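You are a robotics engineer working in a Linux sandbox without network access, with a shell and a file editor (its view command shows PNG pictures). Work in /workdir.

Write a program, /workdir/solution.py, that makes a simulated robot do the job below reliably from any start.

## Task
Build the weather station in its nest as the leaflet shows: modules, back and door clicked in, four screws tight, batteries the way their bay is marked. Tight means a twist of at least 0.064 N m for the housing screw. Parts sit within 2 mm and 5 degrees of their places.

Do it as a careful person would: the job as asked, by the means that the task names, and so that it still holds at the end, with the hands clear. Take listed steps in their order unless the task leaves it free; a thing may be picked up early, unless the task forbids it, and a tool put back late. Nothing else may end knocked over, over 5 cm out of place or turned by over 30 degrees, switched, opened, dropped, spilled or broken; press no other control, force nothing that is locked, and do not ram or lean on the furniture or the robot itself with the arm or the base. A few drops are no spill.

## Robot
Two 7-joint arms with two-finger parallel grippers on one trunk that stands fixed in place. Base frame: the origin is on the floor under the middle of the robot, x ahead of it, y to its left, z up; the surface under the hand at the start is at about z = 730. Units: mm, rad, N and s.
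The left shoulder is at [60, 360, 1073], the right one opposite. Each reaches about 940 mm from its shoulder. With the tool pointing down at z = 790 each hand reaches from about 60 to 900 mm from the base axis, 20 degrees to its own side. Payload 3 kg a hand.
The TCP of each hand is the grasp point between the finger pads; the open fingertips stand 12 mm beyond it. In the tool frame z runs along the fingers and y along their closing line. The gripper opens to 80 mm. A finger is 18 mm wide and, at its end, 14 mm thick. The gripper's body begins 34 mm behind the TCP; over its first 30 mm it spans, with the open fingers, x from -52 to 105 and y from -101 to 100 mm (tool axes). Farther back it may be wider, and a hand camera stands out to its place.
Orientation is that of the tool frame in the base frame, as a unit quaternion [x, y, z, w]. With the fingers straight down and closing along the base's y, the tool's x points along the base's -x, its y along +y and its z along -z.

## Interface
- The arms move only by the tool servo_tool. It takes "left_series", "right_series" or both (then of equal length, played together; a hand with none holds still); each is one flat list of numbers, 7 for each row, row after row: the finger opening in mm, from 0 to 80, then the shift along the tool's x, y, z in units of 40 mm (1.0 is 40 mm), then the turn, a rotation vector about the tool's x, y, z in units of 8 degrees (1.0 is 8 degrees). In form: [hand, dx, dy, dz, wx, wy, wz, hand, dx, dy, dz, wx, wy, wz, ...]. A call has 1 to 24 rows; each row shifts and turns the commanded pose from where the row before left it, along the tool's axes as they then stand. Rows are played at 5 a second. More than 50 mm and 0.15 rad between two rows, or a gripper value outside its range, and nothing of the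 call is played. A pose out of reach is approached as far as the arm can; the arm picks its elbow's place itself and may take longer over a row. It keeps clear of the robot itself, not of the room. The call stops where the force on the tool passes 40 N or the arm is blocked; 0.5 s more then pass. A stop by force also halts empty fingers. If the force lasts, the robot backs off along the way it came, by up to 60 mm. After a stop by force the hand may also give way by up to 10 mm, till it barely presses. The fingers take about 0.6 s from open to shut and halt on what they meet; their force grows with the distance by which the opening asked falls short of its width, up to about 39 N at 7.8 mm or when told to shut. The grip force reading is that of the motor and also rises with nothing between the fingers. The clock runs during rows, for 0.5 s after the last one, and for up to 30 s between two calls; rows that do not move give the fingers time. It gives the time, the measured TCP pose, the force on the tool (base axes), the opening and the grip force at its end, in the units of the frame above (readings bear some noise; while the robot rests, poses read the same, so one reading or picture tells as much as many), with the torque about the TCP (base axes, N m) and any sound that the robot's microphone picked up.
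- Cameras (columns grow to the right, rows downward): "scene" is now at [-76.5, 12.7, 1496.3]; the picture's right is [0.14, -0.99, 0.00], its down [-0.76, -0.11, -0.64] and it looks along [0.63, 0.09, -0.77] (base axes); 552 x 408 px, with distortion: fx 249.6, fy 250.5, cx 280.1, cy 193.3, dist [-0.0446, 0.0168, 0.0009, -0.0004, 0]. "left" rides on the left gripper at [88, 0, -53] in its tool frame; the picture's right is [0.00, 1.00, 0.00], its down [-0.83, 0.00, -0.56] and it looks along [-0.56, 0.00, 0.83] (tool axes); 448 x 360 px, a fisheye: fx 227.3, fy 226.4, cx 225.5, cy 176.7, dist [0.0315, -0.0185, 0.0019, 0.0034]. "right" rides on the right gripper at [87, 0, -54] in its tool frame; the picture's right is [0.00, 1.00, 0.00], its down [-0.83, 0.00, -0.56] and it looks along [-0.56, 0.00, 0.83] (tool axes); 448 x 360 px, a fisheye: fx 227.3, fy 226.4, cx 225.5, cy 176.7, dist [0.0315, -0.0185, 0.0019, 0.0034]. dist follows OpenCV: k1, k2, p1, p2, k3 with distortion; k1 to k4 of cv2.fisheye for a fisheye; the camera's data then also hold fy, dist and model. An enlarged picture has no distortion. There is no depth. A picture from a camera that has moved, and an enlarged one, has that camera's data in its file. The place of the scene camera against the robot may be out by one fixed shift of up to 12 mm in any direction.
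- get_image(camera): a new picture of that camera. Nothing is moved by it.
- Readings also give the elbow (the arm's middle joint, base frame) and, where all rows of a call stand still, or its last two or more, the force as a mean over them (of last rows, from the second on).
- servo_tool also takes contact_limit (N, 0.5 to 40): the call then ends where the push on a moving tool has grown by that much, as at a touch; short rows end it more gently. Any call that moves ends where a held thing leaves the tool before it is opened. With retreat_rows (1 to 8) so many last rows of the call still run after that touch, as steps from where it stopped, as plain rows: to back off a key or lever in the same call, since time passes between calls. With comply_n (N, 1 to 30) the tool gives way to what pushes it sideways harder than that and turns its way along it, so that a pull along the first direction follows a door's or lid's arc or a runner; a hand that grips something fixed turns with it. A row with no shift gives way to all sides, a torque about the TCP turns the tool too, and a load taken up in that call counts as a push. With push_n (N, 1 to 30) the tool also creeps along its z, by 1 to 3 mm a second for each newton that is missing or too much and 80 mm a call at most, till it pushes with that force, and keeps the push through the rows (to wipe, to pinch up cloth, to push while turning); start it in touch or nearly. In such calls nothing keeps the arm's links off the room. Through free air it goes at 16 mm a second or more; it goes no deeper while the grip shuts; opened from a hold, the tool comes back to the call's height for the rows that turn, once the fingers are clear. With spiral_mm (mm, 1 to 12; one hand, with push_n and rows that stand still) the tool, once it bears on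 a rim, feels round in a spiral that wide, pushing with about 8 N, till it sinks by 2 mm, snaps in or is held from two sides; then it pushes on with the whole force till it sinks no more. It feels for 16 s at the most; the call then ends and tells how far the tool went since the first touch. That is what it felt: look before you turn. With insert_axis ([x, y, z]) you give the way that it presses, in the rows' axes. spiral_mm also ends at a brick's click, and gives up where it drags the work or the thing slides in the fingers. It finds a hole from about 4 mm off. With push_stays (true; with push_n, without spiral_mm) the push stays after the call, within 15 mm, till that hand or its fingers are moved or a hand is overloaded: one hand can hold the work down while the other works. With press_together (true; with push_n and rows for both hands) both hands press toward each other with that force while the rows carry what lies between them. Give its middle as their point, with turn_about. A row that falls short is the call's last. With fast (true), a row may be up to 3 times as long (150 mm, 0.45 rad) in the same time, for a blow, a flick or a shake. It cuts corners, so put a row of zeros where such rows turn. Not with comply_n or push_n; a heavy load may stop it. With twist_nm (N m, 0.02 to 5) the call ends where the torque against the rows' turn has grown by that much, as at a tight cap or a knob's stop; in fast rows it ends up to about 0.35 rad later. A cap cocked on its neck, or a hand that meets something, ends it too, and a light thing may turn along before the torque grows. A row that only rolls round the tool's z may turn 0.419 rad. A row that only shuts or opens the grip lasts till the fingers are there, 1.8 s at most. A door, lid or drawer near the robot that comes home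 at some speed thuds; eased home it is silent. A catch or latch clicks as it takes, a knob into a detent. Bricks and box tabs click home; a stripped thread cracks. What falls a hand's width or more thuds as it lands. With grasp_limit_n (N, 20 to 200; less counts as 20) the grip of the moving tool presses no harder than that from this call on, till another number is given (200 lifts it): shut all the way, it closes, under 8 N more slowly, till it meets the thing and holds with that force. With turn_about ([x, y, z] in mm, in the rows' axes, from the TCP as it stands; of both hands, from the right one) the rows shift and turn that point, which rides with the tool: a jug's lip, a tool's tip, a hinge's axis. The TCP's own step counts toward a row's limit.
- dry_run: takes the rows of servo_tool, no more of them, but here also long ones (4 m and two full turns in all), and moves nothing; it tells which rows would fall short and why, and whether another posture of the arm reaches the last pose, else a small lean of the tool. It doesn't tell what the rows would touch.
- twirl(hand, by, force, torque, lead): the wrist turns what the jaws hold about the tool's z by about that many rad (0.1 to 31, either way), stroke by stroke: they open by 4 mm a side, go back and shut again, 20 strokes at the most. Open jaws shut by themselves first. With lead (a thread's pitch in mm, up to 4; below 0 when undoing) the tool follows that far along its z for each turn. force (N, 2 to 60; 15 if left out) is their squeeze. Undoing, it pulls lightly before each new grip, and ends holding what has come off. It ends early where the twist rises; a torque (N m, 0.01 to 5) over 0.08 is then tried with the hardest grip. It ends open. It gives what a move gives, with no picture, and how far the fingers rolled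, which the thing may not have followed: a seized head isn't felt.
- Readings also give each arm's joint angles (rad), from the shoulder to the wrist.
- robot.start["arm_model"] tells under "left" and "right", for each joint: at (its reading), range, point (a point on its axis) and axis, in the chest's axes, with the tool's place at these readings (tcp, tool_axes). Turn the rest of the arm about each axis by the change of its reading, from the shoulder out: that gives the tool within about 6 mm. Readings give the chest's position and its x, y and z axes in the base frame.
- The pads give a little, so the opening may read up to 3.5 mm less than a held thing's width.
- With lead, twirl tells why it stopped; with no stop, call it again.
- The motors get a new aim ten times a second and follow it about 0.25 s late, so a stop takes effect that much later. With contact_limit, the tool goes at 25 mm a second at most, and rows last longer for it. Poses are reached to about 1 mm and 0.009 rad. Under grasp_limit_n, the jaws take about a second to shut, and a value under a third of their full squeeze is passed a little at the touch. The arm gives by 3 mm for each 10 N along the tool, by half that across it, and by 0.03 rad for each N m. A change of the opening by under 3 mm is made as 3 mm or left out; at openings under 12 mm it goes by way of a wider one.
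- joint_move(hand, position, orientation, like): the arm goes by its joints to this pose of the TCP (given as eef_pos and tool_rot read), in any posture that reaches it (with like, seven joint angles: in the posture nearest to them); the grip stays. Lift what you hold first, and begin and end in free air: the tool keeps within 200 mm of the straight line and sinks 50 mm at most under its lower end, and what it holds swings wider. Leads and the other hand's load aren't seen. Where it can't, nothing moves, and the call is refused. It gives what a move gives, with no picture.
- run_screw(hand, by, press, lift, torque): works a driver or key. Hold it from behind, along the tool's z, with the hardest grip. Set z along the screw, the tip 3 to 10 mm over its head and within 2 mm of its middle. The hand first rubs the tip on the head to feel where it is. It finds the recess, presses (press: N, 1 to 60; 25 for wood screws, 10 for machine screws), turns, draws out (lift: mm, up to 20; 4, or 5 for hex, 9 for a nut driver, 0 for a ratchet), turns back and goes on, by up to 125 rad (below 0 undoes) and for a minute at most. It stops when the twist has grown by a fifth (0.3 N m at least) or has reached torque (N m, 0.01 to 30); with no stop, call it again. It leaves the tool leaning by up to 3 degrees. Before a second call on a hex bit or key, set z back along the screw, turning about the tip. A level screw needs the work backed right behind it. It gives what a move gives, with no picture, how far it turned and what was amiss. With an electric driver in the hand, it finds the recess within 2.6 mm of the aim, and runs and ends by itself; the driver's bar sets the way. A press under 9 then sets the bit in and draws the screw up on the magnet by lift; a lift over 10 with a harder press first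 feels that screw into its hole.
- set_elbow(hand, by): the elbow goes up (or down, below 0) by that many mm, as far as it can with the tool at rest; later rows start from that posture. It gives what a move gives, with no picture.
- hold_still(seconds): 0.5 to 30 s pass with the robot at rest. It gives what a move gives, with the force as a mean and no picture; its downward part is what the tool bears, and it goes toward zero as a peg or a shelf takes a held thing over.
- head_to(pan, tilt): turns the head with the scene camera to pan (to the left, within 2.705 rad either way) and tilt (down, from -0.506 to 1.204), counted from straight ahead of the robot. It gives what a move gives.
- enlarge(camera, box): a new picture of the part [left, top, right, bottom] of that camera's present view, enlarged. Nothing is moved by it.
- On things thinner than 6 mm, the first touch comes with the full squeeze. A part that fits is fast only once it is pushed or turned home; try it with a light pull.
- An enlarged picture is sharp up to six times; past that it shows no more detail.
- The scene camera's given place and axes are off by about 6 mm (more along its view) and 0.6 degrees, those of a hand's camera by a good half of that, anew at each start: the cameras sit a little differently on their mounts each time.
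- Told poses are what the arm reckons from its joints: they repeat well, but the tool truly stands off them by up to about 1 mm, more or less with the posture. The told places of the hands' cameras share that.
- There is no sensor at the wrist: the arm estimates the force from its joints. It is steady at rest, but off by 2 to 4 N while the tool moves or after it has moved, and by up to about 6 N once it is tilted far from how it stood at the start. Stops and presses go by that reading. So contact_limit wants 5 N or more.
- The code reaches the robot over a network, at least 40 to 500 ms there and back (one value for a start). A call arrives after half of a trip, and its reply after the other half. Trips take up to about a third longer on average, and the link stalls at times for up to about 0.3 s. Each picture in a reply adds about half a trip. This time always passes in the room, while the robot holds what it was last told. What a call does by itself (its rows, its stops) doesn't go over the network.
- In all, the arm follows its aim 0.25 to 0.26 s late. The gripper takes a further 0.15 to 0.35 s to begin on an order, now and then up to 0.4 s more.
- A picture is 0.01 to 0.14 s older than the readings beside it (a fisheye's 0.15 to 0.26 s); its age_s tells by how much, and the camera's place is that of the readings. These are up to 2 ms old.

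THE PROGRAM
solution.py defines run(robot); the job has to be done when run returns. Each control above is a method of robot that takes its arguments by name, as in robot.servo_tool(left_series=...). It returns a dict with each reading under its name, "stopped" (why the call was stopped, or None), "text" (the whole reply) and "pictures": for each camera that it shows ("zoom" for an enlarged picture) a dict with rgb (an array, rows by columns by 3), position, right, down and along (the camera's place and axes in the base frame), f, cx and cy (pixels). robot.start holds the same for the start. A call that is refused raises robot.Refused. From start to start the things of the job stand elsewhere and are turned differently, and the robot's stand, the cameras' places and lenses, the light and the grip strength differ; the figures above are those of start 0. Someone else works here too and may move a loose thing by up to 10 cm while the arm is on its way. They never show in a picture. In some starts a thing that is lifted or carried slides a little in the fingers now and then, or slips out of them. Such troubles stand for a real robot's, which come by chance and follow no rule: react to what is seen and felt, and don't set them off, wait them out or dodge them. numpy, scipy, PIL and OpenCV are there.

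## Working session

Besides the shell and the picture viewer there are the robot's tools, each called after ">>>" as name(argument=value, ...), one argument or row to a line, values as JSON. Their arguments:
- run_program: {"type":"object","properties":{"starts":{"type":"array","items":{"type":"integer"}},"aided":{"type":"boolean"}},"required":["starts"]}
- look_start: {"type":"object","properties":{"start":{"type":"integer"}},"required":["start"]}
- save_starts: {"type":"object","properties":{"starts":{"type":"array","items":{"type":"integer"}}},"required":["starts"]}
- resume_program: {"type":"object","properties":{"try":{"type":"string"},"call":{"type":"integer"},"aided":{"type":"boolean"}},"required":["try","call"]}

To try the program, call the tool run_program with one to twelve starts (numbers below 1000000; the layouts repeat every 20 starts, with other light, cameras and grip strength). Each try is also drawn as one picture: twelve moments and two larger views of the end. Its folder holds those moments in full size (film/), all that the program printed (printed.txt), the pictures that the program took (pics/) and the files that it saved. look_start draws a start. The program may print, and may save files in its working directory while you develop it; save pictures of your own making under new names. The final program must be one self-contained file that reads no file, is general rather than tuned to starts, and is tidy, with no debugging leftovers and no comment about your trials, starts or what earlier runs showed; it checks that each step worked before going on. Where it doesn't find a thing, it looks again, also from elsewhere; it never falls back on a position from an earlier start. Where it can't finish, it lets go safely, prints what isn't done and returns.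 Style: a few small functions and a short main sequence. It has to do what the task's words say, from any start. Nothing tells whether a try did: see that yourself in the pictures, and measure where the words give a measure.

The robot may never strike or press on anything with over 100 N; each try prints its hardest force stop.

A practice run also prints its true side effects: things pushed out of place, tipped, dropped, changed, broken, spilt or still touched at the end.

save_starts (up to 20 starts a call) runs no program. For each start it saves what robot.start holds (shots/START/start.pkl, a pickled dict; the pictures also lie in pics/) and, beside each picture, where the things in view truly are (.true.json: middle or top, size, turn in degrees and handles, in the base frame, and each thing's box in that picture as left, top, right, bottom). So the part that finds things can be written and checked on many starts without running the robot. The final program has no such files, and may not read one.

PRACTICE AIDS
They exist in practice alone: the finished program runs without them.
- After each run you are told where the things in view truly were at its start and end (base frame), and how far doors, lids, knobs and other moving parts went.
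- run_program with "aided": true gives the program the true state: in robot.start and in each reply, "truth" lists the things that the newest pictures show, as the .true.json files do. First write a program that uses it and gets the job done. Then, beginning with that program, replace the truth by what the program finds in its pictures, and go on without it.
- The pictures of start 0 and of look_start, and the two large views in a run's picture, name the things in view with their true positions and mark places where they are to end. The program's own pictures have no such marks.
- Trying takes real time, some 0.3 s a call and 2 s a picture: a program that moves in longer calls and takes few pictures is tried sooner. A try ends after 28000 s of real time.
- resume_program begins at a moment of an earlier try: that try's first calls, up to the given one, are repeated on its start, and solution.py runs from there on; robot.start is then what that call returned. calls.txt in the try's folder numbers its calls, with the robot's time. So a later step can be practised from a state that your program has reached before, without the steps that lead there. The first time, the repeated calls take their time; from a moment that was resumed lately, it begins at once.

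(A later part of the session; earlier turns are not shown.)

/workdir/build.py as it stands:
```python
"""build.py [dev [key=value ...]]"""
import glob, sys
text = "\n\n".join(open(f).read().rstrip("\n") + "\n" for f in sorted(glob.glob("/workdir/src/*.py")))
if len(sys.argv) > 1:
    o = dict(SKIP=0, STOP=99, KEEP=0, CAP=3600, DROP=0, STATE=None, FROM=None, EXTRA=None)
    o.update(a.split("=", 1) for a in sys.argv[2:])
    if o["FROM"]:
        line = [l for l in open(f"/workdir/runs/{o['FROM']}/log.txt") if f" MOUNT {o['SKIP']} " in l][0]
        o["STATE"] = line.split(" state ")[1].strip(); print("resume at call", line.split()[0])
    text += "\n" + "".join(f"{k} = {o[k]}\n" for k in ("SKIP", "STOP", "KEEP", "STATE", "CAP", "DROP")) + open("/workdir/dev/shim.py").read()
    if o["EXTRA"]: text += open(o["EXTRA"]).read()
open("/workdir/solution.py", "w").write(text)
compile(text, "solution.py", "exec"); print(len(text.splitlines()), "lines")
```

```bash
cd /workdir && cat src/e_robot.py
```

```text
# ------------------------------------------------- the robot

TIP = 12.0
TABLE = 730.0
MAT = TABLE + 8
CLEAR = TABLE + 63


def camera_of(picture):
    camera = at(*picture["position"])
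    camera[:3, :3] = Rotation.from_matrix(np.c_[picture["right"], picture["down"], picture["along"]]).as_matrix()
    return camera


class Camera:
    """carrier gives the told pose of what the camera rides on.

    Told poses are put right by a correction in the camera's frame, and a shift that the carrier shares."""

    def __init__(self, robot, name, carrier):
        self.robot, self.name, self.carrier = robot, name, carrier
        self.lens = robot.get_image(camera=name)["pictures"][name]
        self.mount = inv(carrier()) @ camera_of(self.lens)
        self.shift, self.correction = np.eye(4), np.eye(4)
        self.gain = balance(self.lens["rgb"])

    def look(self, points, margin):
        """An enlarged view of these points, and of margin mm round them."""
        seen = apply(inv(self.shift @ self.carrier() @ self.mount @ self.correction), np.atleast_2d(points))
        distance = norm(seen, axis=1, keepdims=True)
        if self.lens.get("model") == "fisheye":
            rays = seen[:, :2] / norm(seen[:, :2], axis=1, keepdims=True) * np.arccos(seen[:, 2:] / distance)
        else:
            rays = seen[:, :2] / seen[:, 2:]
        centre, size = np.array([self.lens["cx"], self.lens["cy"]]), np.array(self.lens["rgb"].shape[1::-1])
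        low = np.clip(centre + self.lens["f"] * (rays - margin / distance).min(0), 0, size - 40)
        high = np.clip(centre + self.lens["f"] * (rays + margin / distance).max(0), low + 40, size)
        picture = self.robot.enlarge(camera=self.name, box=[int(v) for v in (*low, *high)])["pictures"]["zoom"]
        return View(tones(balanced(picture["rgb"], self.gain)), self.shift @ camera_of(picture) @ self.correction,
                    picture["f"], (picture["cx"], picture["cy"]))


@dataclass
class Load:
    """A held part, and its pose in the tool frame: now, and as it was gripped."""
    part: Part
    grip: Grip
    pose: np.ndarray
    gripped: np.ndarray = None

    @property
    def slip(self):
        """Where the fingertips ought to be on the part, seen from where they are."""
        return at(z=-TIP) @ self.pose @ self.grip.tips

    @property
    def on_end(self):
        """Whether it is held so that it would topple if it were set down."""
        return self.part is driver and self.grip.role == "fit"

    def corners(self):
        return apply(self.pose, corners_of(self.part.shape))


class Arm:
    def __init__(self, cell, name, side):
        self.cell, self.name, self.side = cell, name, side
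        self.shoulder = np.array([60, 360 * side, 1073])
        self.camera = Camera(cell.robot, name, self.told_pose)
        self.jaws, self.load, self.posture = min(self.width, 80), None, None

    def reading(self, name):
        return self.cell.reply[f"{self.name}_{name}"]

    def told_pose(self):
        pose = at(*self.reading("eef_pos"))
        pose[:3, :3] = Rotation.from_quat(self.reading("tool_rot")).as_matrix()
        return pose

    @property
    def pose(self):
        return self.camera.shift @ self.told_pose()

    @property
    def width(self):
        return self.reading("opening")

    @property
    def other(self):
        return self.cell.arms[self.side > 0]

    @property
    def wound_up(self):
        """Whether the shoulder's joints have drifted far from the posture that they first had at home."""
        return bool(self.posture) and abs(self.reading("joint angles")[2] - self.posture[2]) > 0.6

    @property
    def wrist(self):
        """How far the wrist is turned from the middle of its range, counted as a yaw."""
        return self.side * (np.degrees(self.reading("joint angles")[6]) + 45)

    def bearing(self, tool):
        dx, dy, _ = tool[:3, 3] - self.shoulder
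        return np.degrees(np.arctan2(dy, dx))

    def easy_yaw(self, tool):
        """The yaw in the middle of the wrist's range, with the tool at this place."""
        return self.bearing(tool) - 45 * self.side

    def twist(self, tool):
        return abs(wrap(yaw_of(tool) - self.easy_yaw(tool)))

    def stretch(self, tool):
        """How far the arm's wrist is from its shoulder."""
        wrist = apply(tool, [0, 0, -207]) - self.shoulder
        along = wrist @ tool[:3, 2]
        return np.hypot(along, norm(wrist - along * tool[:3, 2]) - 88)

    def outline(self):
        """Corners of the fingertips, then points round the gripper's body."""
        body = rect(104, 202) + rect(104, 70) + rect(50, 60, 80)
        return np.vstack([prism("", rect(18, self.jaws + 28), TIP).corners, prism("", body, -34).corners])

    def reaches(self, tool, margin=0):
        """Whether the tool gets there, clear of the mat, the walls, and the leaflet and tall boxes behind the mat."""
        x, y, z = (apply(tool, self.outline()) - (*self.cell.station[:2, 3], TABLE)).T
        room = np.minimum(195 + 0.78 * z, 212 + np.maximum(y + 405, 0)) - margin
        return 220 < self.stretch(tool) < 712 and (x < room).all() and abs(y + 40).max() < 650 and z[4:].min() > 16

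    def within_reach(self, tool):
        """That pose, moved toward the middle of the arm's room till the tool gets there."""
        inward = np.r_[(430, 250 * self.side) - tool[:2, 3], 0]
        nearer = [at(*inward * share) @ tool for share in np.linspace(0, 1, 100)]
        return next((tool for tool in nearer if self.reaches(tool, 15)), nearer[-1])

    def overhang(self, tool):
        """How far the hand, turned like this, and its load hang below the TCP."""
        corners = np.vstack([self.outline(), self.load.corners()]) if self.load else self.outline()
        return -(corners @ tool[2, :3]).min()

    def clear_height(self, tool):
        return self.cell.clear + self.overhang(tool)

    def over(self, tool):
        """That pose, raised to the height at which hand and load clear the work."""
        return at(z=self.clear_height(tool) - tool[2, 3]) @ tool

    def play(self, rows, **options):
        series = [float(value) for row in rows for value in (self.jaws, *row)]
        return self.cell.call("servo_tool", **{self.name + "_series": series}, **options)

    def move(self, *goals, unwind=False):
        """Goes through these poses in straight lines; with unwind, to the last one the wrist's easy way round."""
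        def station(pose, yaw_near):
            lean, yaw = lean_and_yaw(pose @ DOWN)
            return np.r_[pose[:3, 3], lean[:2], wrap(yaw, yaw_near)]

        path = [station(self.pose, self.easy_yaw(self.pose) + self.wrist)]
        for goal in goals:
            end = station(goal, path[-1][5])
            if unwind and abs(end[5] - self.easy_yaw(goal)) > 186:
                end = station(goal, self.easy_yaw(goal))
            way = end - path[-1]
            rows = int(max(norm(way[:3]) / 45, (norm(way[3:5]) + abs(way[5])) / 8.3)) + 1
            path += list(np.linspace(path[-1], end, rows + 1)[1:])
        poses = [at(*p[:3]) @ turn(*p[3:5]) @ turn(z=p[5]) @ DOWN for p in path]
        steps = [inv(a) @ b for a, b in zip(poses, poses[1:])]
        rows = [np.r_[step[:3, 3] / 40, rotvec(step) / 8] for step in steps] + [np.zeros(6)] * min(len(steps), 3)
        options = dict(contact_limit=30) if self.cell.wary else {}
        for k in range(0, len(rows), 24):
            if stopped := self.play(rows[k:k + 24], **options)["stopped"]:
                self.cell.wary |= "force" in stopped
                raise Trouble(f"the {self.name} hand was stopped: {stopped}")

    def is_at(self, goal):
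        error = inv(goal) @ self.pose
        return norm(error[:3, 3]) < 4 and norm(rotvec(error)) < 2

    def go(self, *goals, unwind=False):
        """Moves, and makes sure that the hand arrives."""
        self.move(*goals, unwind=unwind)
        for _ in range(4):
            if not self.is_at(goals[-1]):
                self.move(goals[-1])
        if not self.is_at(goals[-1]):
            raise Trouble(f"the {self.name} hand fell short of its aim")

    def rise(self):
        if (missing := self.clear_height(self.pose) - self.pose[2, 3]) > 5:
            self.go(at(z=missing) @ self.pose)

    def in_the_open(self, tool):
        """That pose, moved away from what stands behind the work, and with a load also from the bench's edge.

        The screwdriver, which would bounce farthest, is kept over the middle of the bench."""
        x = tool[0, 3] - self.cell.station[0, 3]
        least = self.load and (0 if self.load.part is driver else -100)
        return at(x=np.clip(x, least, 95) - x) @ tool

    def fly(self, goal):
        """Goes to a pose over the top of the work; far moves and turns are made in the open."""
        self.rise()
        start, level = self.pose, max(self.clear_height(self.pose), self.clear_height(goal), goal[2, 3])
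        low, high = (at(z=np.clip(level - start[2, 3], 0, most)) @ start for most in (5, None))
        path = [high, at(z=level - goal[2, 3]) @ goal, goal]
        if norm(rotvec(inv(start) @ goal)) > 10 or norm((goal - start)[:2, 3]) > 80 or self.twist(goal) > 150:
            path = [low, *map(self.in_the_open, [low] + path), goal]
        self.go(*[b for a, b in zip([start] + path, path) if not np.allclose(a, b)] or [goal], unwind=True)

    def travel(self, goal):
        if not self.other.load:
            self.other.park()
        self.fly(goal)

    def park(self):
        """Takes the hand out of the way, a load not beyond the mat, and unwinds the shoulder there."""
        home = self.in_the_open(hand_at((380, (330 if self.load else 520) * self.side, 950), -30 * self.side))
        if not self.is_at(home):
            self.fly(home)
        self.posture = self.posture or list(self.reading("joint angles"))
        if self.wound_up:
            with contextlib.suppress(self.cell.robot.Refused):
                self.cell.call("joint_move", hand=self.name, position=self.reading("eef_pos"),
                               orientation=self.reading("tool_rot"), like=self.posture)

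    def lower(self, goal, start, up=UP):
        """Goes in short steps from start mm before the goal to it; gives how far before it the hand was held up."""
        self.go(at(*up * start) @ goal)
        for height in np.linspace(start, 0, int(start / 3.5) + 2)[1:]:
            self.move(at(*up * height) @ goal)
            left = (self.pose - goal)[:3, 3] @ up
            if left > height + 2:
                break
        if left > height + 1:
            self.move(at(*up * (left - height)) @ self.pose)
        return left

    def press(self):
        """Pushes harder by steps till a catch clicks, easing off whatever would drag the work sideways."""
        start = self.pose
        for options in [dict(push_n=force) for force in (8, 14, 20, 25, 30, 30)] + [{}, {}]:
            if not self.cell.clicked:
                force = np.array(self.reading("contact_force"))
                dx, dy, _ = ((start - self.pose)[:3, 3] + 0.15 * force) @ start[:3, :3]
                self.play([np.array([dx, dy, 0 if options else 1.2, 0, 0, 0]) / 40] + [np.zeros(6)] * 5, **options)

    def roll(self, angle, step):
        rows = int(abs(angle) / step) + 1
        self.play([np.array([0, 0, 0, 0, 0, angle / rows / 8])] * rows)

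    def grip(self, jaws):
        self.jaws = jaws
        self.play([np.zeros(6)])

    def holds(self):
        return bool(self.load) and self.width > 0.6

    def close_on(self, part, grip, pose):
        """Shuts the fingers, which centre the part and square it up, and notes how it then lies in them."""
        self.grip(0)
        slip = Load(part, grip, inv(self.pose) @ pose).slip
        held = at(slip[0, 3], 0, slip[2, 3] + TIP) @ turn(y=rotvec(slip)[1]) @ inv(grip.tips)
        self.load = Load(part, grip, held, held)
        if not max(0.75 * grip.width - 1, 0.6) < self.width < grip.opening - (9.8 if part in PANELS else 6):
            self.release()
            raise Trouble(f"the {part.name} was not gripped")

    def release(self):
        self.load = None
        self.grip(min(self.width + 10, 80))

    def look(self, points, margin):
        view = self.camera.look(points, margin)
        view.hide(fingers(self.width), self.pose)
        return view

    def check_load(self, *details):
        """Measures how the part really lies in the fingers, looking closely at these points of it.

        Tells whether that is known; of a tiny part, which shows little, the grip itself tells enough."""
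        load, shape = self.load, self.load.part.shape
        if not self.holds():
            raise Trouble(f"the {load.part.name} has slipped out")
        views = [self.look(apply(self.pose @ load.pose, points), 12) for points in (corners_of(shape), *details)]
        for view in views:
            view.camera = self.camera.mount @ self.camera.correction
        slides = [at(), at(z=5), at(z=10), turn(x=2), turn(x=-2), turn(y=4), turn(y=-4), turn(y=12), turn(y=-12)]
        guesses = [load.gripped] + [slide @ load.pose for slide in slides if not is_tiny(shape)]
        pose, quality = best_fit(views, shape, guesses, np.array([0.4, 0.2, 1.2, 0.4, 2, 0.6]))
        if clear := quality > (0.5 if is_tiny(shape) else 0.35):
            load.pose = pose
        return clear or is_tiny(shape)


class Cell:
    """The robot, and what it knows of the workplace."""

    def __init__(self, robot):
        self.robot, self.clicked, self.wary, self.placing = robot, False, False, None
        self.station = self.origin = at(570, 0, TABLE + 15)
        self.clear = CLEAR
        self.seated, self.blocked, self.last_seen, self.first_taken = [], [], {}, {}
        self.call("head_to", pan=0, tilt=0.8)
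        self.head = Camera(robot, "scene", at)
        self.arms = [Arm(self, "left", 1), Arm(self, "right", -1)]

    @property
    def latched(self):
        """Whether a catch has clicked since the part in work was last brought to its seat."""
        return bool(self.placing) and self.clicked

    def call(self, tool, **arguments):
        self.reply = getattr(self.robot, tool)(**arguments)
        self.clicked |= "snap" in self.reply["text"]
        return self.reply

    def park(self):
        for arm in sorted(self.arms, key=lambda arm: -arm.pose[2, 3]):
            arm.park()
```

```bash
cd /workdir && cat src/f_find.py
```

```text
# ------------------------------------------------- finding things

def square(middle, half):
    return np.array([(*corner, 0) for corner in rect(2 * half, 2 * half)]) + middle


def middle_of(shape, pose):
    return apply(pose, extent(shape)[0])


def in_nest(cell, points, margin=0):
    return (abs(apply(inv(cell.station), points)[..., :2]) < (50 + margin, 125 + margin)).all(-1)


def hover(arm, point, yaw, extra=0.0, aside=np.eye(4)):
    """Brings the hand over a point, or as near to that as it gets."""
    tool = hand_at((*point[:2], 0), yaw) @ aside
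    arm.travel(arm.within_reach(at(z=arm.clear_height(tool) + extra) @ tool))


def feel_level(arm, station):
    """How much higher than expected the shut fingers meet the nest's plate."""
    tool = hand_at(apply(station, (-48, 40, TIP + 1.3)), 0)
    arm.grip(0)
    arm.travel(at(z=50) @ tool)
    excess = arm.lower(at(z=-6) @ tool, 15) - 6
    arm.rise()
    return excess


def spot_station(cell):
    cell.park()
    view = cell.head.look(square(cell.station[:3, 3], 330), 0)
    return best_match(view, NEST, [cell.station @ turn(z=yaw) for yaw in range(-40, 41, 4)], 220)


def get_bearings(cell):
    """Finds the station, and corrects each camera and hand so that all of them have it at the same place."""
    seen = cell.station = spot_station(cell)
    for arm in cell.arms:
        arm.grip(60)
        hover(arm, cell.station[:3, 3], 0, 130)
        view = arm.look(apply(cell.station, corners_of(NEST)), 50)
        rough = best_match(view, NEST, [cell.station @ turn(z=yaw) for yaw in range(-6, 7, 2)], 60)
        views = [view for yaw in (0, -90, -180) for view in close_views(arm, FRONT, rough, yaw * arm.side)]
        correction, station = calibrate(views, rough)
        if fit(views, FRONT, station, np.ones(6))[1] < 0.5:
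            raise Trouble("the station is not seen clearly")
        if arm is cell.arms[0]:
            cell.station = cell.origin = station
        excess = feel_level(arm, station) * UP
        arm.camera.correction = arm.camera.correction @ at(*excess @ views[0].camera[:3, :3]) @ correction
        arm.camera.shift = at(*(cell.station - station)[:3, 3] - excess) @ arm.camera.shift
    cell.head.shift = at(*(cell.station - seen)[:3, 3]) @ cell.head.shift


@dataclass
class Sighting:
    """What is seen of a part, where, and how sure that is."""
    shape: list
    pose: np.ndarray
    score: float = 0.0

    @property
    def middle(self):
        return middle_of(self.shape, self.pose)


def likeliest(sightings, count):
    """The best of these that lie apart."""
    best = []
    for new in sorted(sightings, key=lambda sighting: -sighting.score):
        if len(best) < count and all(norm((new.middle - old.middle)[:2]) > 8 for old in best):
            best.append(new)
    return best


def leeway(shape):
    """How far a guess at a loose thing may be out. A tiny one shows too little to tell its height and slant."""
    return np.array([4, 4, 0.1, 0.3, 0.3, 8] if is_tiny(shape) else [4, 4, 3, 3, 3, 6])


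def sightings(cell, view, part, spots, reach, fallen):
    """Where round the spots the view seems to show a loose part of this kind.

    One that may have fallen may lie any way up, and on the station."""
    view = copy.deepcopy(view)
    view.hide(FLOOR, at(*cell.station[:3, 3]))
    for other, pose in cell.seated:
        if other is part:
            view.hide(part.shape, cell.station @ pose)
    for name, other in cell.last_seen.items():
        if name != part.name:
            view.hide(other.shape, other.pose)
    rests, places = part.rests or resting(part.shape, 0), [(*spot[:2], MAT) for spot in spots]
    if fallen:
        rests = rests + resting(part.shape, *part.tumbles)
        places += [(x, y, z + dz) for x, y, z in places if in_nest(cell, (x, y, z), reach) for dz in (14, 28, 42)]
    else:
        view.image[view.draw(NEST, cell.station)[0] == 0] = np.nan
    found = []
    for shape, rest in rests:
        yaws = range(0, 360, 4 if is_long(shape) else 10)
        matches = [Sighting(shape, pose, score) for place in places for score, pose in
                   search(view, shape, [at(*place) @ turn(z=yaw) @ rest for yaw in yaws], reach)]
        for seen in likeliest(matches, 25):
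            on_station = fallen and in_nest(cell, seen.middle, 10) and part is not door
            seen.score *= 0.8 if on_station and not is_tiny(shape) else aloneness(view, shape, seen.pose)
            found += [seen] * (shape is not RACKED or not on_station)
    if fallen and part is door:
        traces = trace(view, DOOR, [cell.station @ at(z=35) @ turn(z=yaw) for yaw in range(0, 180, 4)], 115)
        on_back = [Sighting(DOOR, pose, score) for score, pose in traces if in_nest(cell, pose[:3, 3], -12)]
        found += likeliest(on_back, 4)
    found = sorted(found, key=lambda seen: -seen.score)[:12]
    for seen in found:
        seen.score *= np.sqrt(fit([view], seen.shape, seen.pose, np.array([3, 3, 3, 4, 4, 6]), (3, 2, 1.2, 0.8))[1])
    return found


def likely_spots(cell, part, fallen):
    """Where the part was last, then where the head's camera seems to show it, then all over the bench.

    That camera hardly shows a tiny part, which is first looked for in front of the station."""
    if part.name in cell.last_seen:
        yield cell.last_seen[part.name].middle
        del cell.last_seen[part.name]
    tiles = [apply(cell.station, (x, y, -7)) for y in (0, -220, 220, -440, 440) for x in (-110, 110)]
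    if is_tiny(part.shape):
        yield tiles[0]
    cell.park()
    views = [cell.head.look(square(tile, 115 + extent(part.shape)[1]), 0) for tile in tiles]
    found = [seen for view, tile in zip(views, tiles) for seen in sightings(cell, view, part, [tile], 115, fallen)]
    yield from [seen.middle for seen in likeliest(found, 3)] + tiles


def close_views(arm, shape, pose, yaw):
    """Two views of a thing, or of each end of a long one, with the hand turned as it will work there."""
    corners, middle = corners_of(shape), extent(shape)[0]
    length = np.eye(3)[np.ptp(corners, axis=0).argmax()] * (np.ptp(corners, axis=0).max() / 2 - 25)
    views = []
    for spot in apply(pose, [middle - length, middle + length] if is_long(shape) else [middle]):
        for extra, aside in ((20, at(-55, 25)), (0, at())):
            hover(arm, spot, yaw, extra, aside)
            views.append(arm.look(spot, 48))
    return views


def varied(shape, pose, moves):
    pivot = at(*middle_of(shape, pose))
    return [pivot @ move @ inv(pivot) @ pose for move in moves]


def identify(views, guess, eye):
    """Checks in close views what was seen from the eye; it may lie higher or lower, and aslant unless it is tiny.

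    The back's label and bay have the door's outline, but are not plain as it is."""
    shape, middle = guess.shape, guess.middle
    sight = (middle - eye) / (middle - eye)[2]
    tilts = [(0, 0)] if is_tiny(shape) else [(0, 0), (14, 0), (-14, 0), (0, 14), (0, -14)]
    moves = [at(*dz * sight) @ turn(*tilt) for tilt in tilts for dz in (0, -8, 8, 4, -4)]
    pose, quality = best_fit(views, shape, varied(shape, guess.pose, moves), leeway(shape))
    if is_tiny(shape):
        alone = np.mean([aloneness(view, shape, pose) for view in views])
        return Sighting(shape, pose, 1.7 * quality * alone + min(guess.score, 0.3) / 2)
    moves = [at(), at(4), at(-4), at(0, 4), at(0, -4), turn(z=12), turn(z=-12)]
    for _ in range(2):
        pose = best_fit(views, shape, varied(shape, pose, moves), leeway(shape))[0]
    plain = shape is not DOOR or np.mean([evenness(view.image[view.draw(shape, pose)[0] >= 0]) for view in views])
    return Sighting(shape, pose, agreement(views, shape, pose) * min(plain / 0.88, 1))


def is_real(cell, seen, thorough):
    """Whether a sighting is sure enough, and lies on the bench or the nest and not in them.

    Little else passes for a long thing, so less is asked of that; much passes for a small module."""
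    least = 0.33 if is_long(seen.shape) else 0.5 if thorough or is_tiny(seen.shape) or seen.shape is BATTERY else 0.6
    corners = apply(seen.pose, corners_of(seen.shape))
    ground = np.where(in_nest(cell, corners), cell.station[2, 3], TABLE)
    return seen.score > least and (corners[:, 2] > ground - 4).all()


def unspun(cell, part, pose):
    """Of the poses that look alike: a battery's with its grip on top, and the door's that is turned as it last was."""
    before = cell.last_seen[part.name].pose if part.name in cell.last_seen else cell.station
    step, toward = (2, UP) if part is battery else (180 if part is door else 360, before[:3, 1])
    return max((pose @ turn(z=spin) for spin in range(0, 360, step)), key=lambda pose: pose[:3, 1] @ toward)


def keep_above(cell, seen):
    """Has the hands fly high enough to clear a part that may lie on top of the station."""
    corners = apply(seen.pose, corners_of(seen.shape))
    cell.clear = CLEAR + max(np.ptp(corners[:, 2]) - 7, 0) * in_nest(cell, np.vstack([corners, seen.middle])).any()


def look_round(cell, part, spot, fallen, thorough):
    """The part if it lies near this spot, and views of what lies round it."""
    arm = min(cell.arms, key=lambda arm: norm(spot - arm.shoulder))
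    aside = -70 * arm.side * thorough
    hover(arm, spot, arm.bearing(at(*spot)) + aside, 90)
    wide = arm.look(square(spot, 115 + extent(part.shape)[1]), 0)
    guesses = [cell.last_seen[part.name]] if part.name in cell.last_seen else []
    guesses += sightings(cell, wide, part, patch(spot, 80, 80).reshape(-1, 3), 42, fallen)
    least, count = (0.04, 5) if thorough else (0.08, 3)
    for guess in likeliest([guess for guess in guesses if guess.score > least], count):
        keep_above(cell, guess)
        views = close_views(arm, guess.shape, guess.pose, arm.bearing(at(*guess.middle)) + aside)
        rivals = [identify(views, rival, wide.camera[:3, 3]) for rival in guesses
                  if norm((rival.middle - guess.middle)[:2]) < 12]
        if sure := [seen for seen in rivals if is_real(cell, seen, thorough)]:
            seen = max(sure, key=lambda seen: seen.score + 0.06 * seen.pose[2, 2] * (not is_tiny(seen.shape)))
            seen.pose = unspun(cell, part, seen.pose)
            cell.last_seen[part.name] = Sighting(seen.shape, seen.pose, 0.2)
            keep_above(cell, seen)
            for view in [wide, *views]:
                view.hide(seen.shape, seen.pose)
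            return seen, [wide, *views]


def find(cell, part):
    """Searches the bench; a second search is made from another side, and follows up fainter signs."""
    for thorough in (False, True):
        fallen = thorough or part.name in cell.first_taken
        for spot in likely_spots(cell, part, fallen):
            if found := look_round(cell, part, spot, fallen, thorough):
                return found
    raise Lost(f"no {part.name} is to be found within reach")


def locate(arm, seat, yaw):
    """Measures the seat's base from where the hand will work; gives the seat's pose."""
    cell, base = arm.cell, seat.base
    guess = cell.station @ base.pose
    shape, pose = (base.shape, guess) if is_long(seat.part.shape) else (seat.part.shape, guess @ seat.pose)
    views = close_views(arm, shape, pose, yaw)
    moves = [at(*aside) @ turn(z=angle) for aside in [(0, 0)] + disc(7)[::4] for angle in (0, -4, 4)]
    freedom = np.array([3, 3, 1.5, 0.2, 0.2, 1])
    pose, quality = best_fit(views, base.shape, varied(base.shape, guess, moves), freedom, enough=0.5)
    if quality < 0.4:
        cell.station = spot_station(cell)
        raise Trouble("the station is not where it was")
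    cell.station = pose @ inv(base.pose)
    return pose @ seat.pose
```

```bash
cd /workdir && cat src/c_vision.py; df -h . | tail -1; du -sh runs
```

```text
# ------------------------------------------------- seeing

def tones(rgb):
    """Log brightness and two colour contrasts, which a change of light alters little."""
    r, g, b = np.moveaxis(np.log(np.asarray(rgb, np.float32) / 255 + 0.1), -1, 0)
    return np.stack([(r + g + b) / 3, r - g, (r + g) / 2 - b], -1)


def likeness(image, colour):
    """From 0 to 1. A colour spreads in brightness and in tint; nothing is darker than black or brighter than white."""
    tone = tones(COLOURS[colour])
    light, tint = SPREADS.get(colour, (0.35, 0.08 + 0.2 * norm(tone[1:])))
    off = np.clip(image, np.float32([-1.3, -9, -9]), np.float32([-0.06, 9, 9])) - tone
    return np.exp(-0.5 * ((off / np.float32([light, tint, tint])) ** 2).sum(-1))


def bareness(image, *colours):
    return np.max([likeness(image, colour) for colour in colours], axis=0)


def balance(rgb):
    """The gains that make the mat, the bluest large thing in a picture, look as it should."""
    mat = rgb[tones(rgb)[..., 2] <= np.percentile(tones(rgb)[..., 2], 3)]
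    for _ in range(2):
        mat = rgb[likeness(tones(rgb * (COLOURS["mat"] / np.median(mat, axis=0))), "mat") > 0.5]
    return COLOURS["mat"] / np.median(mat, axis=0)


def balanced(rgb, gain):
    """A colour channel that was driven to its limit is taken to be as bright as any."""
    return np.where(rgb > 245, (rgb * gain).max(-1, keepdims=True), rgb * gain)


def patch(middle, half, grain):
    """A level, square grid of points."""
    offsets = np.arange(-int(half / grain), int(half / grain) + 1) * grain
    return np.dstack(np.broadcast_arrays(offsets, -offsets[:, None], 0)) + middle


class View:
    """A pinhole picture with the pose of its camera; what can't be seen in it is NaN."""

    def __init__(self, image, camera, f, centre):
        self.image, self.camera, self.f, self.centre = image, camera, f, np.array(centre)

    def project(self, points, camera=None):
        seen = apply(inv(self.camera if camera is None else camera), points)
        return seen[..., :2] / np.maximum(seen[..., 2:], 5) * self.f + self.centre

    def grain_at(self, points):
        """Millimetres a pixel at that one of the points which is most in view."""
        middlemost = norm(self.project(points) - np.array(self.image.shape[1::-1]) / 2, axis=1).argmin()
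        return max(apply(inv(self.camera), points[middlemost])[2], 50) / self.f

    def sample(self, pixels):
        return cv2.remap(self.image, pixels.astype(np.float32), None, cv2.INTER_LINEAR, borderValue=(np.nan,) * 3)

    def draw(self, shape, pose):
        """Gives for each pixel the index of the solid in it (or -1), and the solids' outlines from far to near."""
        level = apply(inv(pose), self.camera[:3, 3])[2]
        away = [max(solid.corners[:, 2].min() - level, level - solid.corners[:, 2].max()) for solid in shape]
        index, outlines = np.full(self.image.shape[:2], -1, np.int16), {}
        for k in np.argsort(np.negative(away), kind="stable"):
            pixels = self.project(apply(pose, shape[k].corners)).astype(np.float32)
            hull = cv2.convexHull(pixels, returnPoints=False)[:, 0]
            cv2.fillConvexPoly(index, np.rint(pixels[hull] * 16).astype(np.int32), int(k), shift=4)
            outlines[k] = shape[k].corners[hull]
        return index, outlines

    def hide(self, shape, pose):
        hidden = (self.draw(shape, pose)[0] >= 0).astype(np.uint8)
        self.image[cv2.dilate(hidden, np.ones((5, 5))) > 0] = np.nan

    def from_above(self, middle, half, grain):
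        """The view redrawn true to scale (grain in mm a pixel) for the level square round middle."""
        grid, n = patch(middle, half, grain), int(half / grain)
        dx, dy, height = self.camera[:3, 3] - middle
        camera = at(*self.camera[:3, 3]) @ turn(x=180)
        return View(self.sample(self.project(grid)), camera, height / grain, (n + dx / grain, n - dy / grain))


def extent(shape):
    """The middle of a shape and its radius about it."""
    corners = corners_of(shape)
    middle = (corners.min(0) + corners.max(0)) / 2
    return middle, norm(corners - middle, axis=1).max()


def is_long(shape):
    return extent(shape)[1] > 45


def is_tiny(shape):
    return extent(shape)[1] < 10


def resemblance(like, index, shape):
    """For each place in the likeness maps: how well all colours of the drawn shape stand out there, and
    its silhouette from the bare bench."""
    around = cv2.dilate((index >= 0).astype(np.uint8), np.ones((7, 7))) > 0

    def contrast(image, mask):
        stencil = mask / mask.sum() - (around & ~mask) / (around & ~mask).sum()
        return np.maximum(cv2.matchTemplate(image, np.float32(stencil), cv2.TM_CCORR), 0)

    colours = np.array([solid.colour for solid in shape] + [""])[index]
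    masks = {colour: colours == colour for colour in set(like) - {"mirror"} if (colours == colour).sum() > 24}
    weights = {colour: mask.sum() ** 0.3 for colour, mask in masks.items()}
    mean = sum(weights[c] * np.log(contrast(like[c], masks[c]) + 0.04) for c in masks) / sum(weights.values())
    return np.cbrt(np.exp(2 * mean) * (contrast(like["thing"], index >= 0) + 0.15))


def peaks(scores, poses, grain):
    """Gives (score, pose) of the best places in score maps, one map for each of the poses."""
    best, half = scores.max(0), len(scores[0]) // 2
    rows, columns = np.nonzero((best == cv2.dilate(best, np.ones((31, 31)))) & (best > 0.17))
    return [(best[r, c], at((c - half) * grain, (half - r) * grain) @ poses[scores[:, r, c].argmax()])
            for r, c in zip(rows, columns)]


def search(view, shape, poses, reach):
    """Slides the shape level by up to reach from each of the poses, and tells where its colours match."""
    middle, radius = extent(shape)
    spot, grain = apply(poses[0], middle), max(radius / 22, 0.55)
    small, large = view.from_above(spot, 26 * grain, grain), view.from_above(spot, reach + 26 * grain, grain)
    like = {solid.colour: np.nan_to_num(likeness(large.image, solid.colour)) for solid in shape}
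    like["thing"] = np.nan_to_num(1 - bareness(large.image, *BENCH[:2 if "white" in like else 3]))
    return peaks(np.array([resemblance(like, small.draw(shape, pose)[0], shape) for pose in poses]), poses, grain)


def creases(image, faint):
    """The direction of the edge in each pixel, as a vector of twice its angle; a faint edge gives a short one."""
    gx, gy = (cv2.Sobel(np.nan_to_num(np.float32(image)), cv2.CV_32F, *order) for order in ((1, 0), (0, 1)))
    return np.dstack([gx * gx - gy * gy, 2 * gx * gy]) / (gx * gx + gy * gy + faint ** 2)[..., None]


def trace(view, shape, poses, reach, grain=0.8):
    """Like search, but by the run of the edges alone: for a thing that lies on its own colour."""
    middle, radius = extent(shape)
    small, large = (view.from_above(apply(poses[0], middle), radius + more, grain) for more in (3, reach + 3))
    seen = cv2.GaussianBlur(creases(large.image[..., 0], 0.07), (0, 0), 1)
    drawn = [creases(cv2.GaussianBlur(np.float32(small.draw(shape, pose)[0]), (0, 0), 0.7), 1) for pose in poses]
    scores = [cv2.matchTemplate(seen, stencil, cv2.TM_CCORR) / norm(stencil, axis=2).sum() for stencil in drawn]
    return peaks(np.array(scores), poses, grain)


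def evenness(pixels):
    """The share of the visible ones of these pixels that have about the same tone."""
    pixels = pixels[np.isfinite(pixels[:, 0])]
    return len(pixels) and np.mean(norm((pixels - np.median(pixels, axis=0)) / (0.25, 0.06, 0.06), axis=1) < 1)


def aloneness(view, shape, pose):
    """From 0 to 1: how bare the bench is in a band just outside the shape.

    A tiny one must instead stand out from a band that is even, whatever it lies on, and not be white print."""
    outside = view.draw(shape, pose)[0] < 0
    gap = cv2.distanceTransform(np.uint8(outside), cv2.DIST_L2, 3) * view.grain_at(apply(pose, corners_of(shape)))
    band = view.image[(abs(gap - 2.5) < 1) & np.isfinite(view.image[..., 0])]
    if not len(band) or outside.all():
        return 0.0
    if not is_tiny(shape):
        return np.sqrt(np.mean(bareness(band, *BENCH) > 0.3))
    ground, inside = np.median(band, axis=0), view.image[~outside]
    distinct = np.mean(norm((inside - ground) / (0.15, 0.06, 0.06), axis=1) > 1)
    printed = np.mean((inside[:, 0] > ground[0] + 0.1) & (bareness(inside, "white", "cream") > 0.3))
    return evenness(band) * min(distinct, 1.6 - 2 * printed)


def outline_points(view, shape, pose, spacing):
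    """Points on the visible outlines, with their outward normals and the tones expected on either side."""
    index, outlines = view.draw(shape, pose)
    points, tangents, owners = [], [], []
    for k, corners in outlines.items():
        if shape[k].colour != "mirror":
            loop = np.vstack([corners, corners[:1]])
            steps = np.diff(loop, axis=0)
            way = np.r_[0, np.cumsum(norm(steps, axis=1))]
            marks = np.arange(spacing / 2, way[-1], spacing)
            points.append(np.stack([np.interp(marks, way, axis) for axis in loop.T], 1))
            tangents.append(steps[np.searchsorted(way, marks) - 1])
            owners += [k] * len(marks)
    points, owners = np.vstack(points), np.array(owners, int)
    pixels = view.project(apply(pose, points))
    along = view.project(apply(pose, points + np.vstack(tangents) / 1000)) - pixels
    normals = along[:, ::-1] * [1, -1] / (norm(along, axis=1, keepdims=True) + 1e-9)
    inside, outside = (index[tuple(np.clip(np.rint(pixels + s * normals), 0, np.array(index.shape[::-1]) - 1)
                                   .astype(int).T[::-1])] for s in (-1.5, 2))
    order = np.r_[np.argsort(list(outlines)), -1]
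    tone = np.vstack([tones([COLOURS[solid.colour] for solid in shape]), [np.nan] * 3])
    keep = (inside == owners) & (order[outside] < order[owners]) & (tone[outside] != tone[owners]).any(1)
    return points[keep], normals[keep], tone[owners][keep], tone[outside][keep]


@dataclass
class Edges:
    """Points of a shape, and the lines in a picture on which they were found."""
    view: View
    points: np.ndarray
    normals: np.ndarray
    found: np.ndarray
    grain: float
    sought: int

    def misfit(self, pose, camera=None):
        return ((self.view.project(apply(pose, self.points), camera) - self.found) * self.normals).sum(1) * self.grain

    def hits(self, pose):
        return (abs(self.misfit(pose)) < 0.25 + self.grain / 2).sum()


def find_edges(view, shape, pose, reach):
    """Looks up to reach mm to either side of the shape's outlines for the step in tone that belongs there."""
    grain = view.grain_at(apply(pose, corners_of(shape)))
    points, normals, inside, outside = outline_points(view, shape, pose, 4 * grain)
    if not len(points):
        return Edges(view, points, normals, normals, grain, 0)
    span = int(reach / grain) + 4
    across, pixels = np.arange(-span, span + 1), view.project(apply(pose, points))
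    lines = pixels[:, None] + across[:, None] * normals[:, None]
    profiles = sum(view.sample(lines + s * normals[:, None, ::-1] * [1, -1]) for s in (-1.3, 0, 1.3)) / 3
    seen = np.isfinite(profiles[:, span - 3:span + 4]).all((1, 2))
    contrast = np.where(np.isnan(outside), profiles[:, -3:].mean(1), outside) - inside
    contrast /= norm(contrast, axis=1, keepdims=True) + 1e-6
    slope = np.nan_to_num((gaussian_filter1d(profiles, 1, axis=1, order=1, truncate=2.5) * contrast[:, None]).sum(2))
    left, mid, right = slope[:, :-2], slope[:, 1:-1], slope[:, 2:]
    foreign = np.nan_to_num(norm(np.roll(profiles, 3, axis=1) - inside[:, None], axis=2), nan=1)
    trust = np.exp(-(across / span) ** 2) / (1 + (2 * foreign) ** 2)
    merit = (mid > left) * (mid >= right) * (mid > 0.02) * np.sqrt(abs(mid)) * trust[:, 1:-1]
    rows = np.nonzero(seen & (merit.max(1) > 0))[0]
    peak = rows, merit[rows].argmax(1)
    offset = across[1:-1][peak[1]] + (right - left)[peak] / (4 * mid - 2 * left - 2 * right)[peak]
    return Edges(view, points[rows], normals[rows], pixels[rows] + offset[:, None] * normals[rows], grain, seen.sum())


def solve(misfits, start, freedom, reach):
    """Least squares in which stray misfits count little, and each picture as much as twelve good to 0.15 mm."""
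    for _ in range(4):
        now = misfits(start)
        weights = np.hstack([np.sqrt(12 / max(len(m), 50) / (1 + (4 * m / reach) ** 2)) / 0.15 for m in now])
        slopes = [(np.hstack(misfits(start + step)) - np.hstack(now)) / 0.001 for step in np.eye(len(start)) * 0.001]
        start = start - np.linalg.lstsq(np.vstack([(slopes * weights).T, np.diag(1 / freedom)]),
                                        np.r_[np.hstack(now) * weights, start / freedom], rcond=None)[0]
    return start


def fit(views, shape, guess, freedom, reaches=(4, 3, 2, 1.2, 0.8, 0.8)):
    """The pose whose outlines suit the views best, and the share of them that is really seen there.

    freedom tells how far the guess may be out in base x, y, z and about them."""
    pivot = at(*apply(guess, extent(shape)[0]))
    six = np.zeros(6)

    def posed(six):
        return pivot @ nudge(six) @ inv(pivot) @ guess

    for reach in reaches:
        edges = [find_edges(view, shape, posed(six), reach) for view in views]
        six = solve(lambda six: [e.misfit(posed(six)) for e in edges], six, freedom, reach)
    return posed(six), sum(e.hits(posed(six)) for e in edges) / max(sum(e.sought for e in edges), 20)


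def agreement(views, shape, pose):
    """From 0 to 1: whether the views show most of the shape, its colours where they belong, and their outlines."""
    drawn = [(view.image, view.draw(shape, pose)[0]) for view in views]
    like = np.hstack([likeness(image[index == k], solid.colour)
                      for image, index in drawn for k, solid in enumerate(shape)])
    counts = []
    for colour in {solid.colour for solid in shape} - {"mirror"}:
        singled = [solid if solid.colour == colour else Solid("mirror", solid.corners) for solid in shape]
        edges = [find_edges(view, singled, pose, 0.8) for view in views]
        counts.append(np.sum([(e.hits(pose), e.sought) for e in edges], axis=0) + (0.5, 1))
    hits, sought = np.transpose(counts)
    outlined = np.exp(np.average(np.log(hits / sought), weights=np.sqrt(sought)))
    return outlined * min((like > 0.1).sum() / (0.7 * max(np.isfinite(like).sum(), 0.6 * len(like)) + 1), 1)


def best_fit(views, shape, guesses, freedom, enough=0.65):
    """The fit from the first guess that turns out well enough; a later one must be clearly better to count."""
    best = guesses[0], 0.0
    for guess in guesses:
        if best[1] < enough and (new := fit(views, shape, guess, freedom))[1] > best[1] + 0.08:
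            best = new
    return best


def best_match(view, shape, poses, reach):
    if not (matches := search(view, shape, poses, reach)):
        raise Trouble("it is not to be seen")
    return max(matches, key=lambda match: match[0])[1]


def share_of(views, points, *colours):
    """The share of these points that some view shows in one of the colours, or that none shows at all."""
    shown = np.vstack([view.sample(view.project(points)[None]) for view in views])
    return 1 - np.mean(np.fmax.reduce(bareness(shown, *colours)) < 0.3)


def find_inserts(view, station):
    """The station's brass inserts, each taken to be the middle of the yellow within 17 mm of where it should be."""
    points, found = [], []
    for hole in HOLES:
        pixels = view.project(apply(station, patch((*hole, 32), 17, 0.5)))
        yellow = view.sample(pixels)[..., 2] > 0.4
        if yellow.sum() > 15:
            points += [(*hole, 32)] * 2
            found += [np.median(pixels[yellow], axis=0)] * 2
    normals = np.tile(np.eye(2), (len(points) // 2, 1))
    return Edges(view, np.reshape(points, (-1, 3)), normals, np.reshape(found, (-1, 2)), 150 / view.f, 0)


def calibrate(views, station):
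    """The correction to a hand camera's told pose, and the station's pose, from views all round the station."""
    told = [view.camera for view in views]
    freedom = np.array([5, 5, 5, 0.4, 0.4, 0.4, 20, 20, 0.01, 0.1, 0.1, 5])
    twelve = np.zeros(12)

    def misfits(twelve):
        return [e.misfit(station @ nudge(twelve[6:]), camera @ nudge(twelve[:6])) for e, camera in zip(edges, told)]

    for count, reach in [(4, 40), (8, 20), (12, 10), (12, 5), (12, 1.5), (12, 1.2), (12, 0.8)]:
        pose = station @ nudge(twelve[6:])
        for view, camera in zip(views, told):
            view.camera = camera @ nudge(twelve[:6])
        edges = [find_inserts(view, pose) if reach > 2 else find_edges(view, FRONT, pose, reach)
                 for view in views[:count]]
        twelve = solve(misfits, twelve, freedom, reach)
    return nudge(twelve[:6]), station @ nudge(twelve[6:])
/dev/vda        252G  7.1G   75G   9% /
5.3G	runs
```

```bash
cd /workdir && cp -r src src_bak12 && python3 build.py && cp solution.py dev/final_v2.py && python3 -m pyflakes solution.py 2>/dev/null; grep -n "print(" solution.py
```

```text
1779 lines
1604:            print(f"Trying again: {trouble}.")
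1752:        print(f"The screwdriver is not put back, because {reason}.")
1772:        print("The weather station is built.")
1774:        print(f"Stopped, because {reason}. Not done: {'; '.join(name for name, _ in stages)}.")
1779:        print(f"The hands are not parked, because {reason}.")
```

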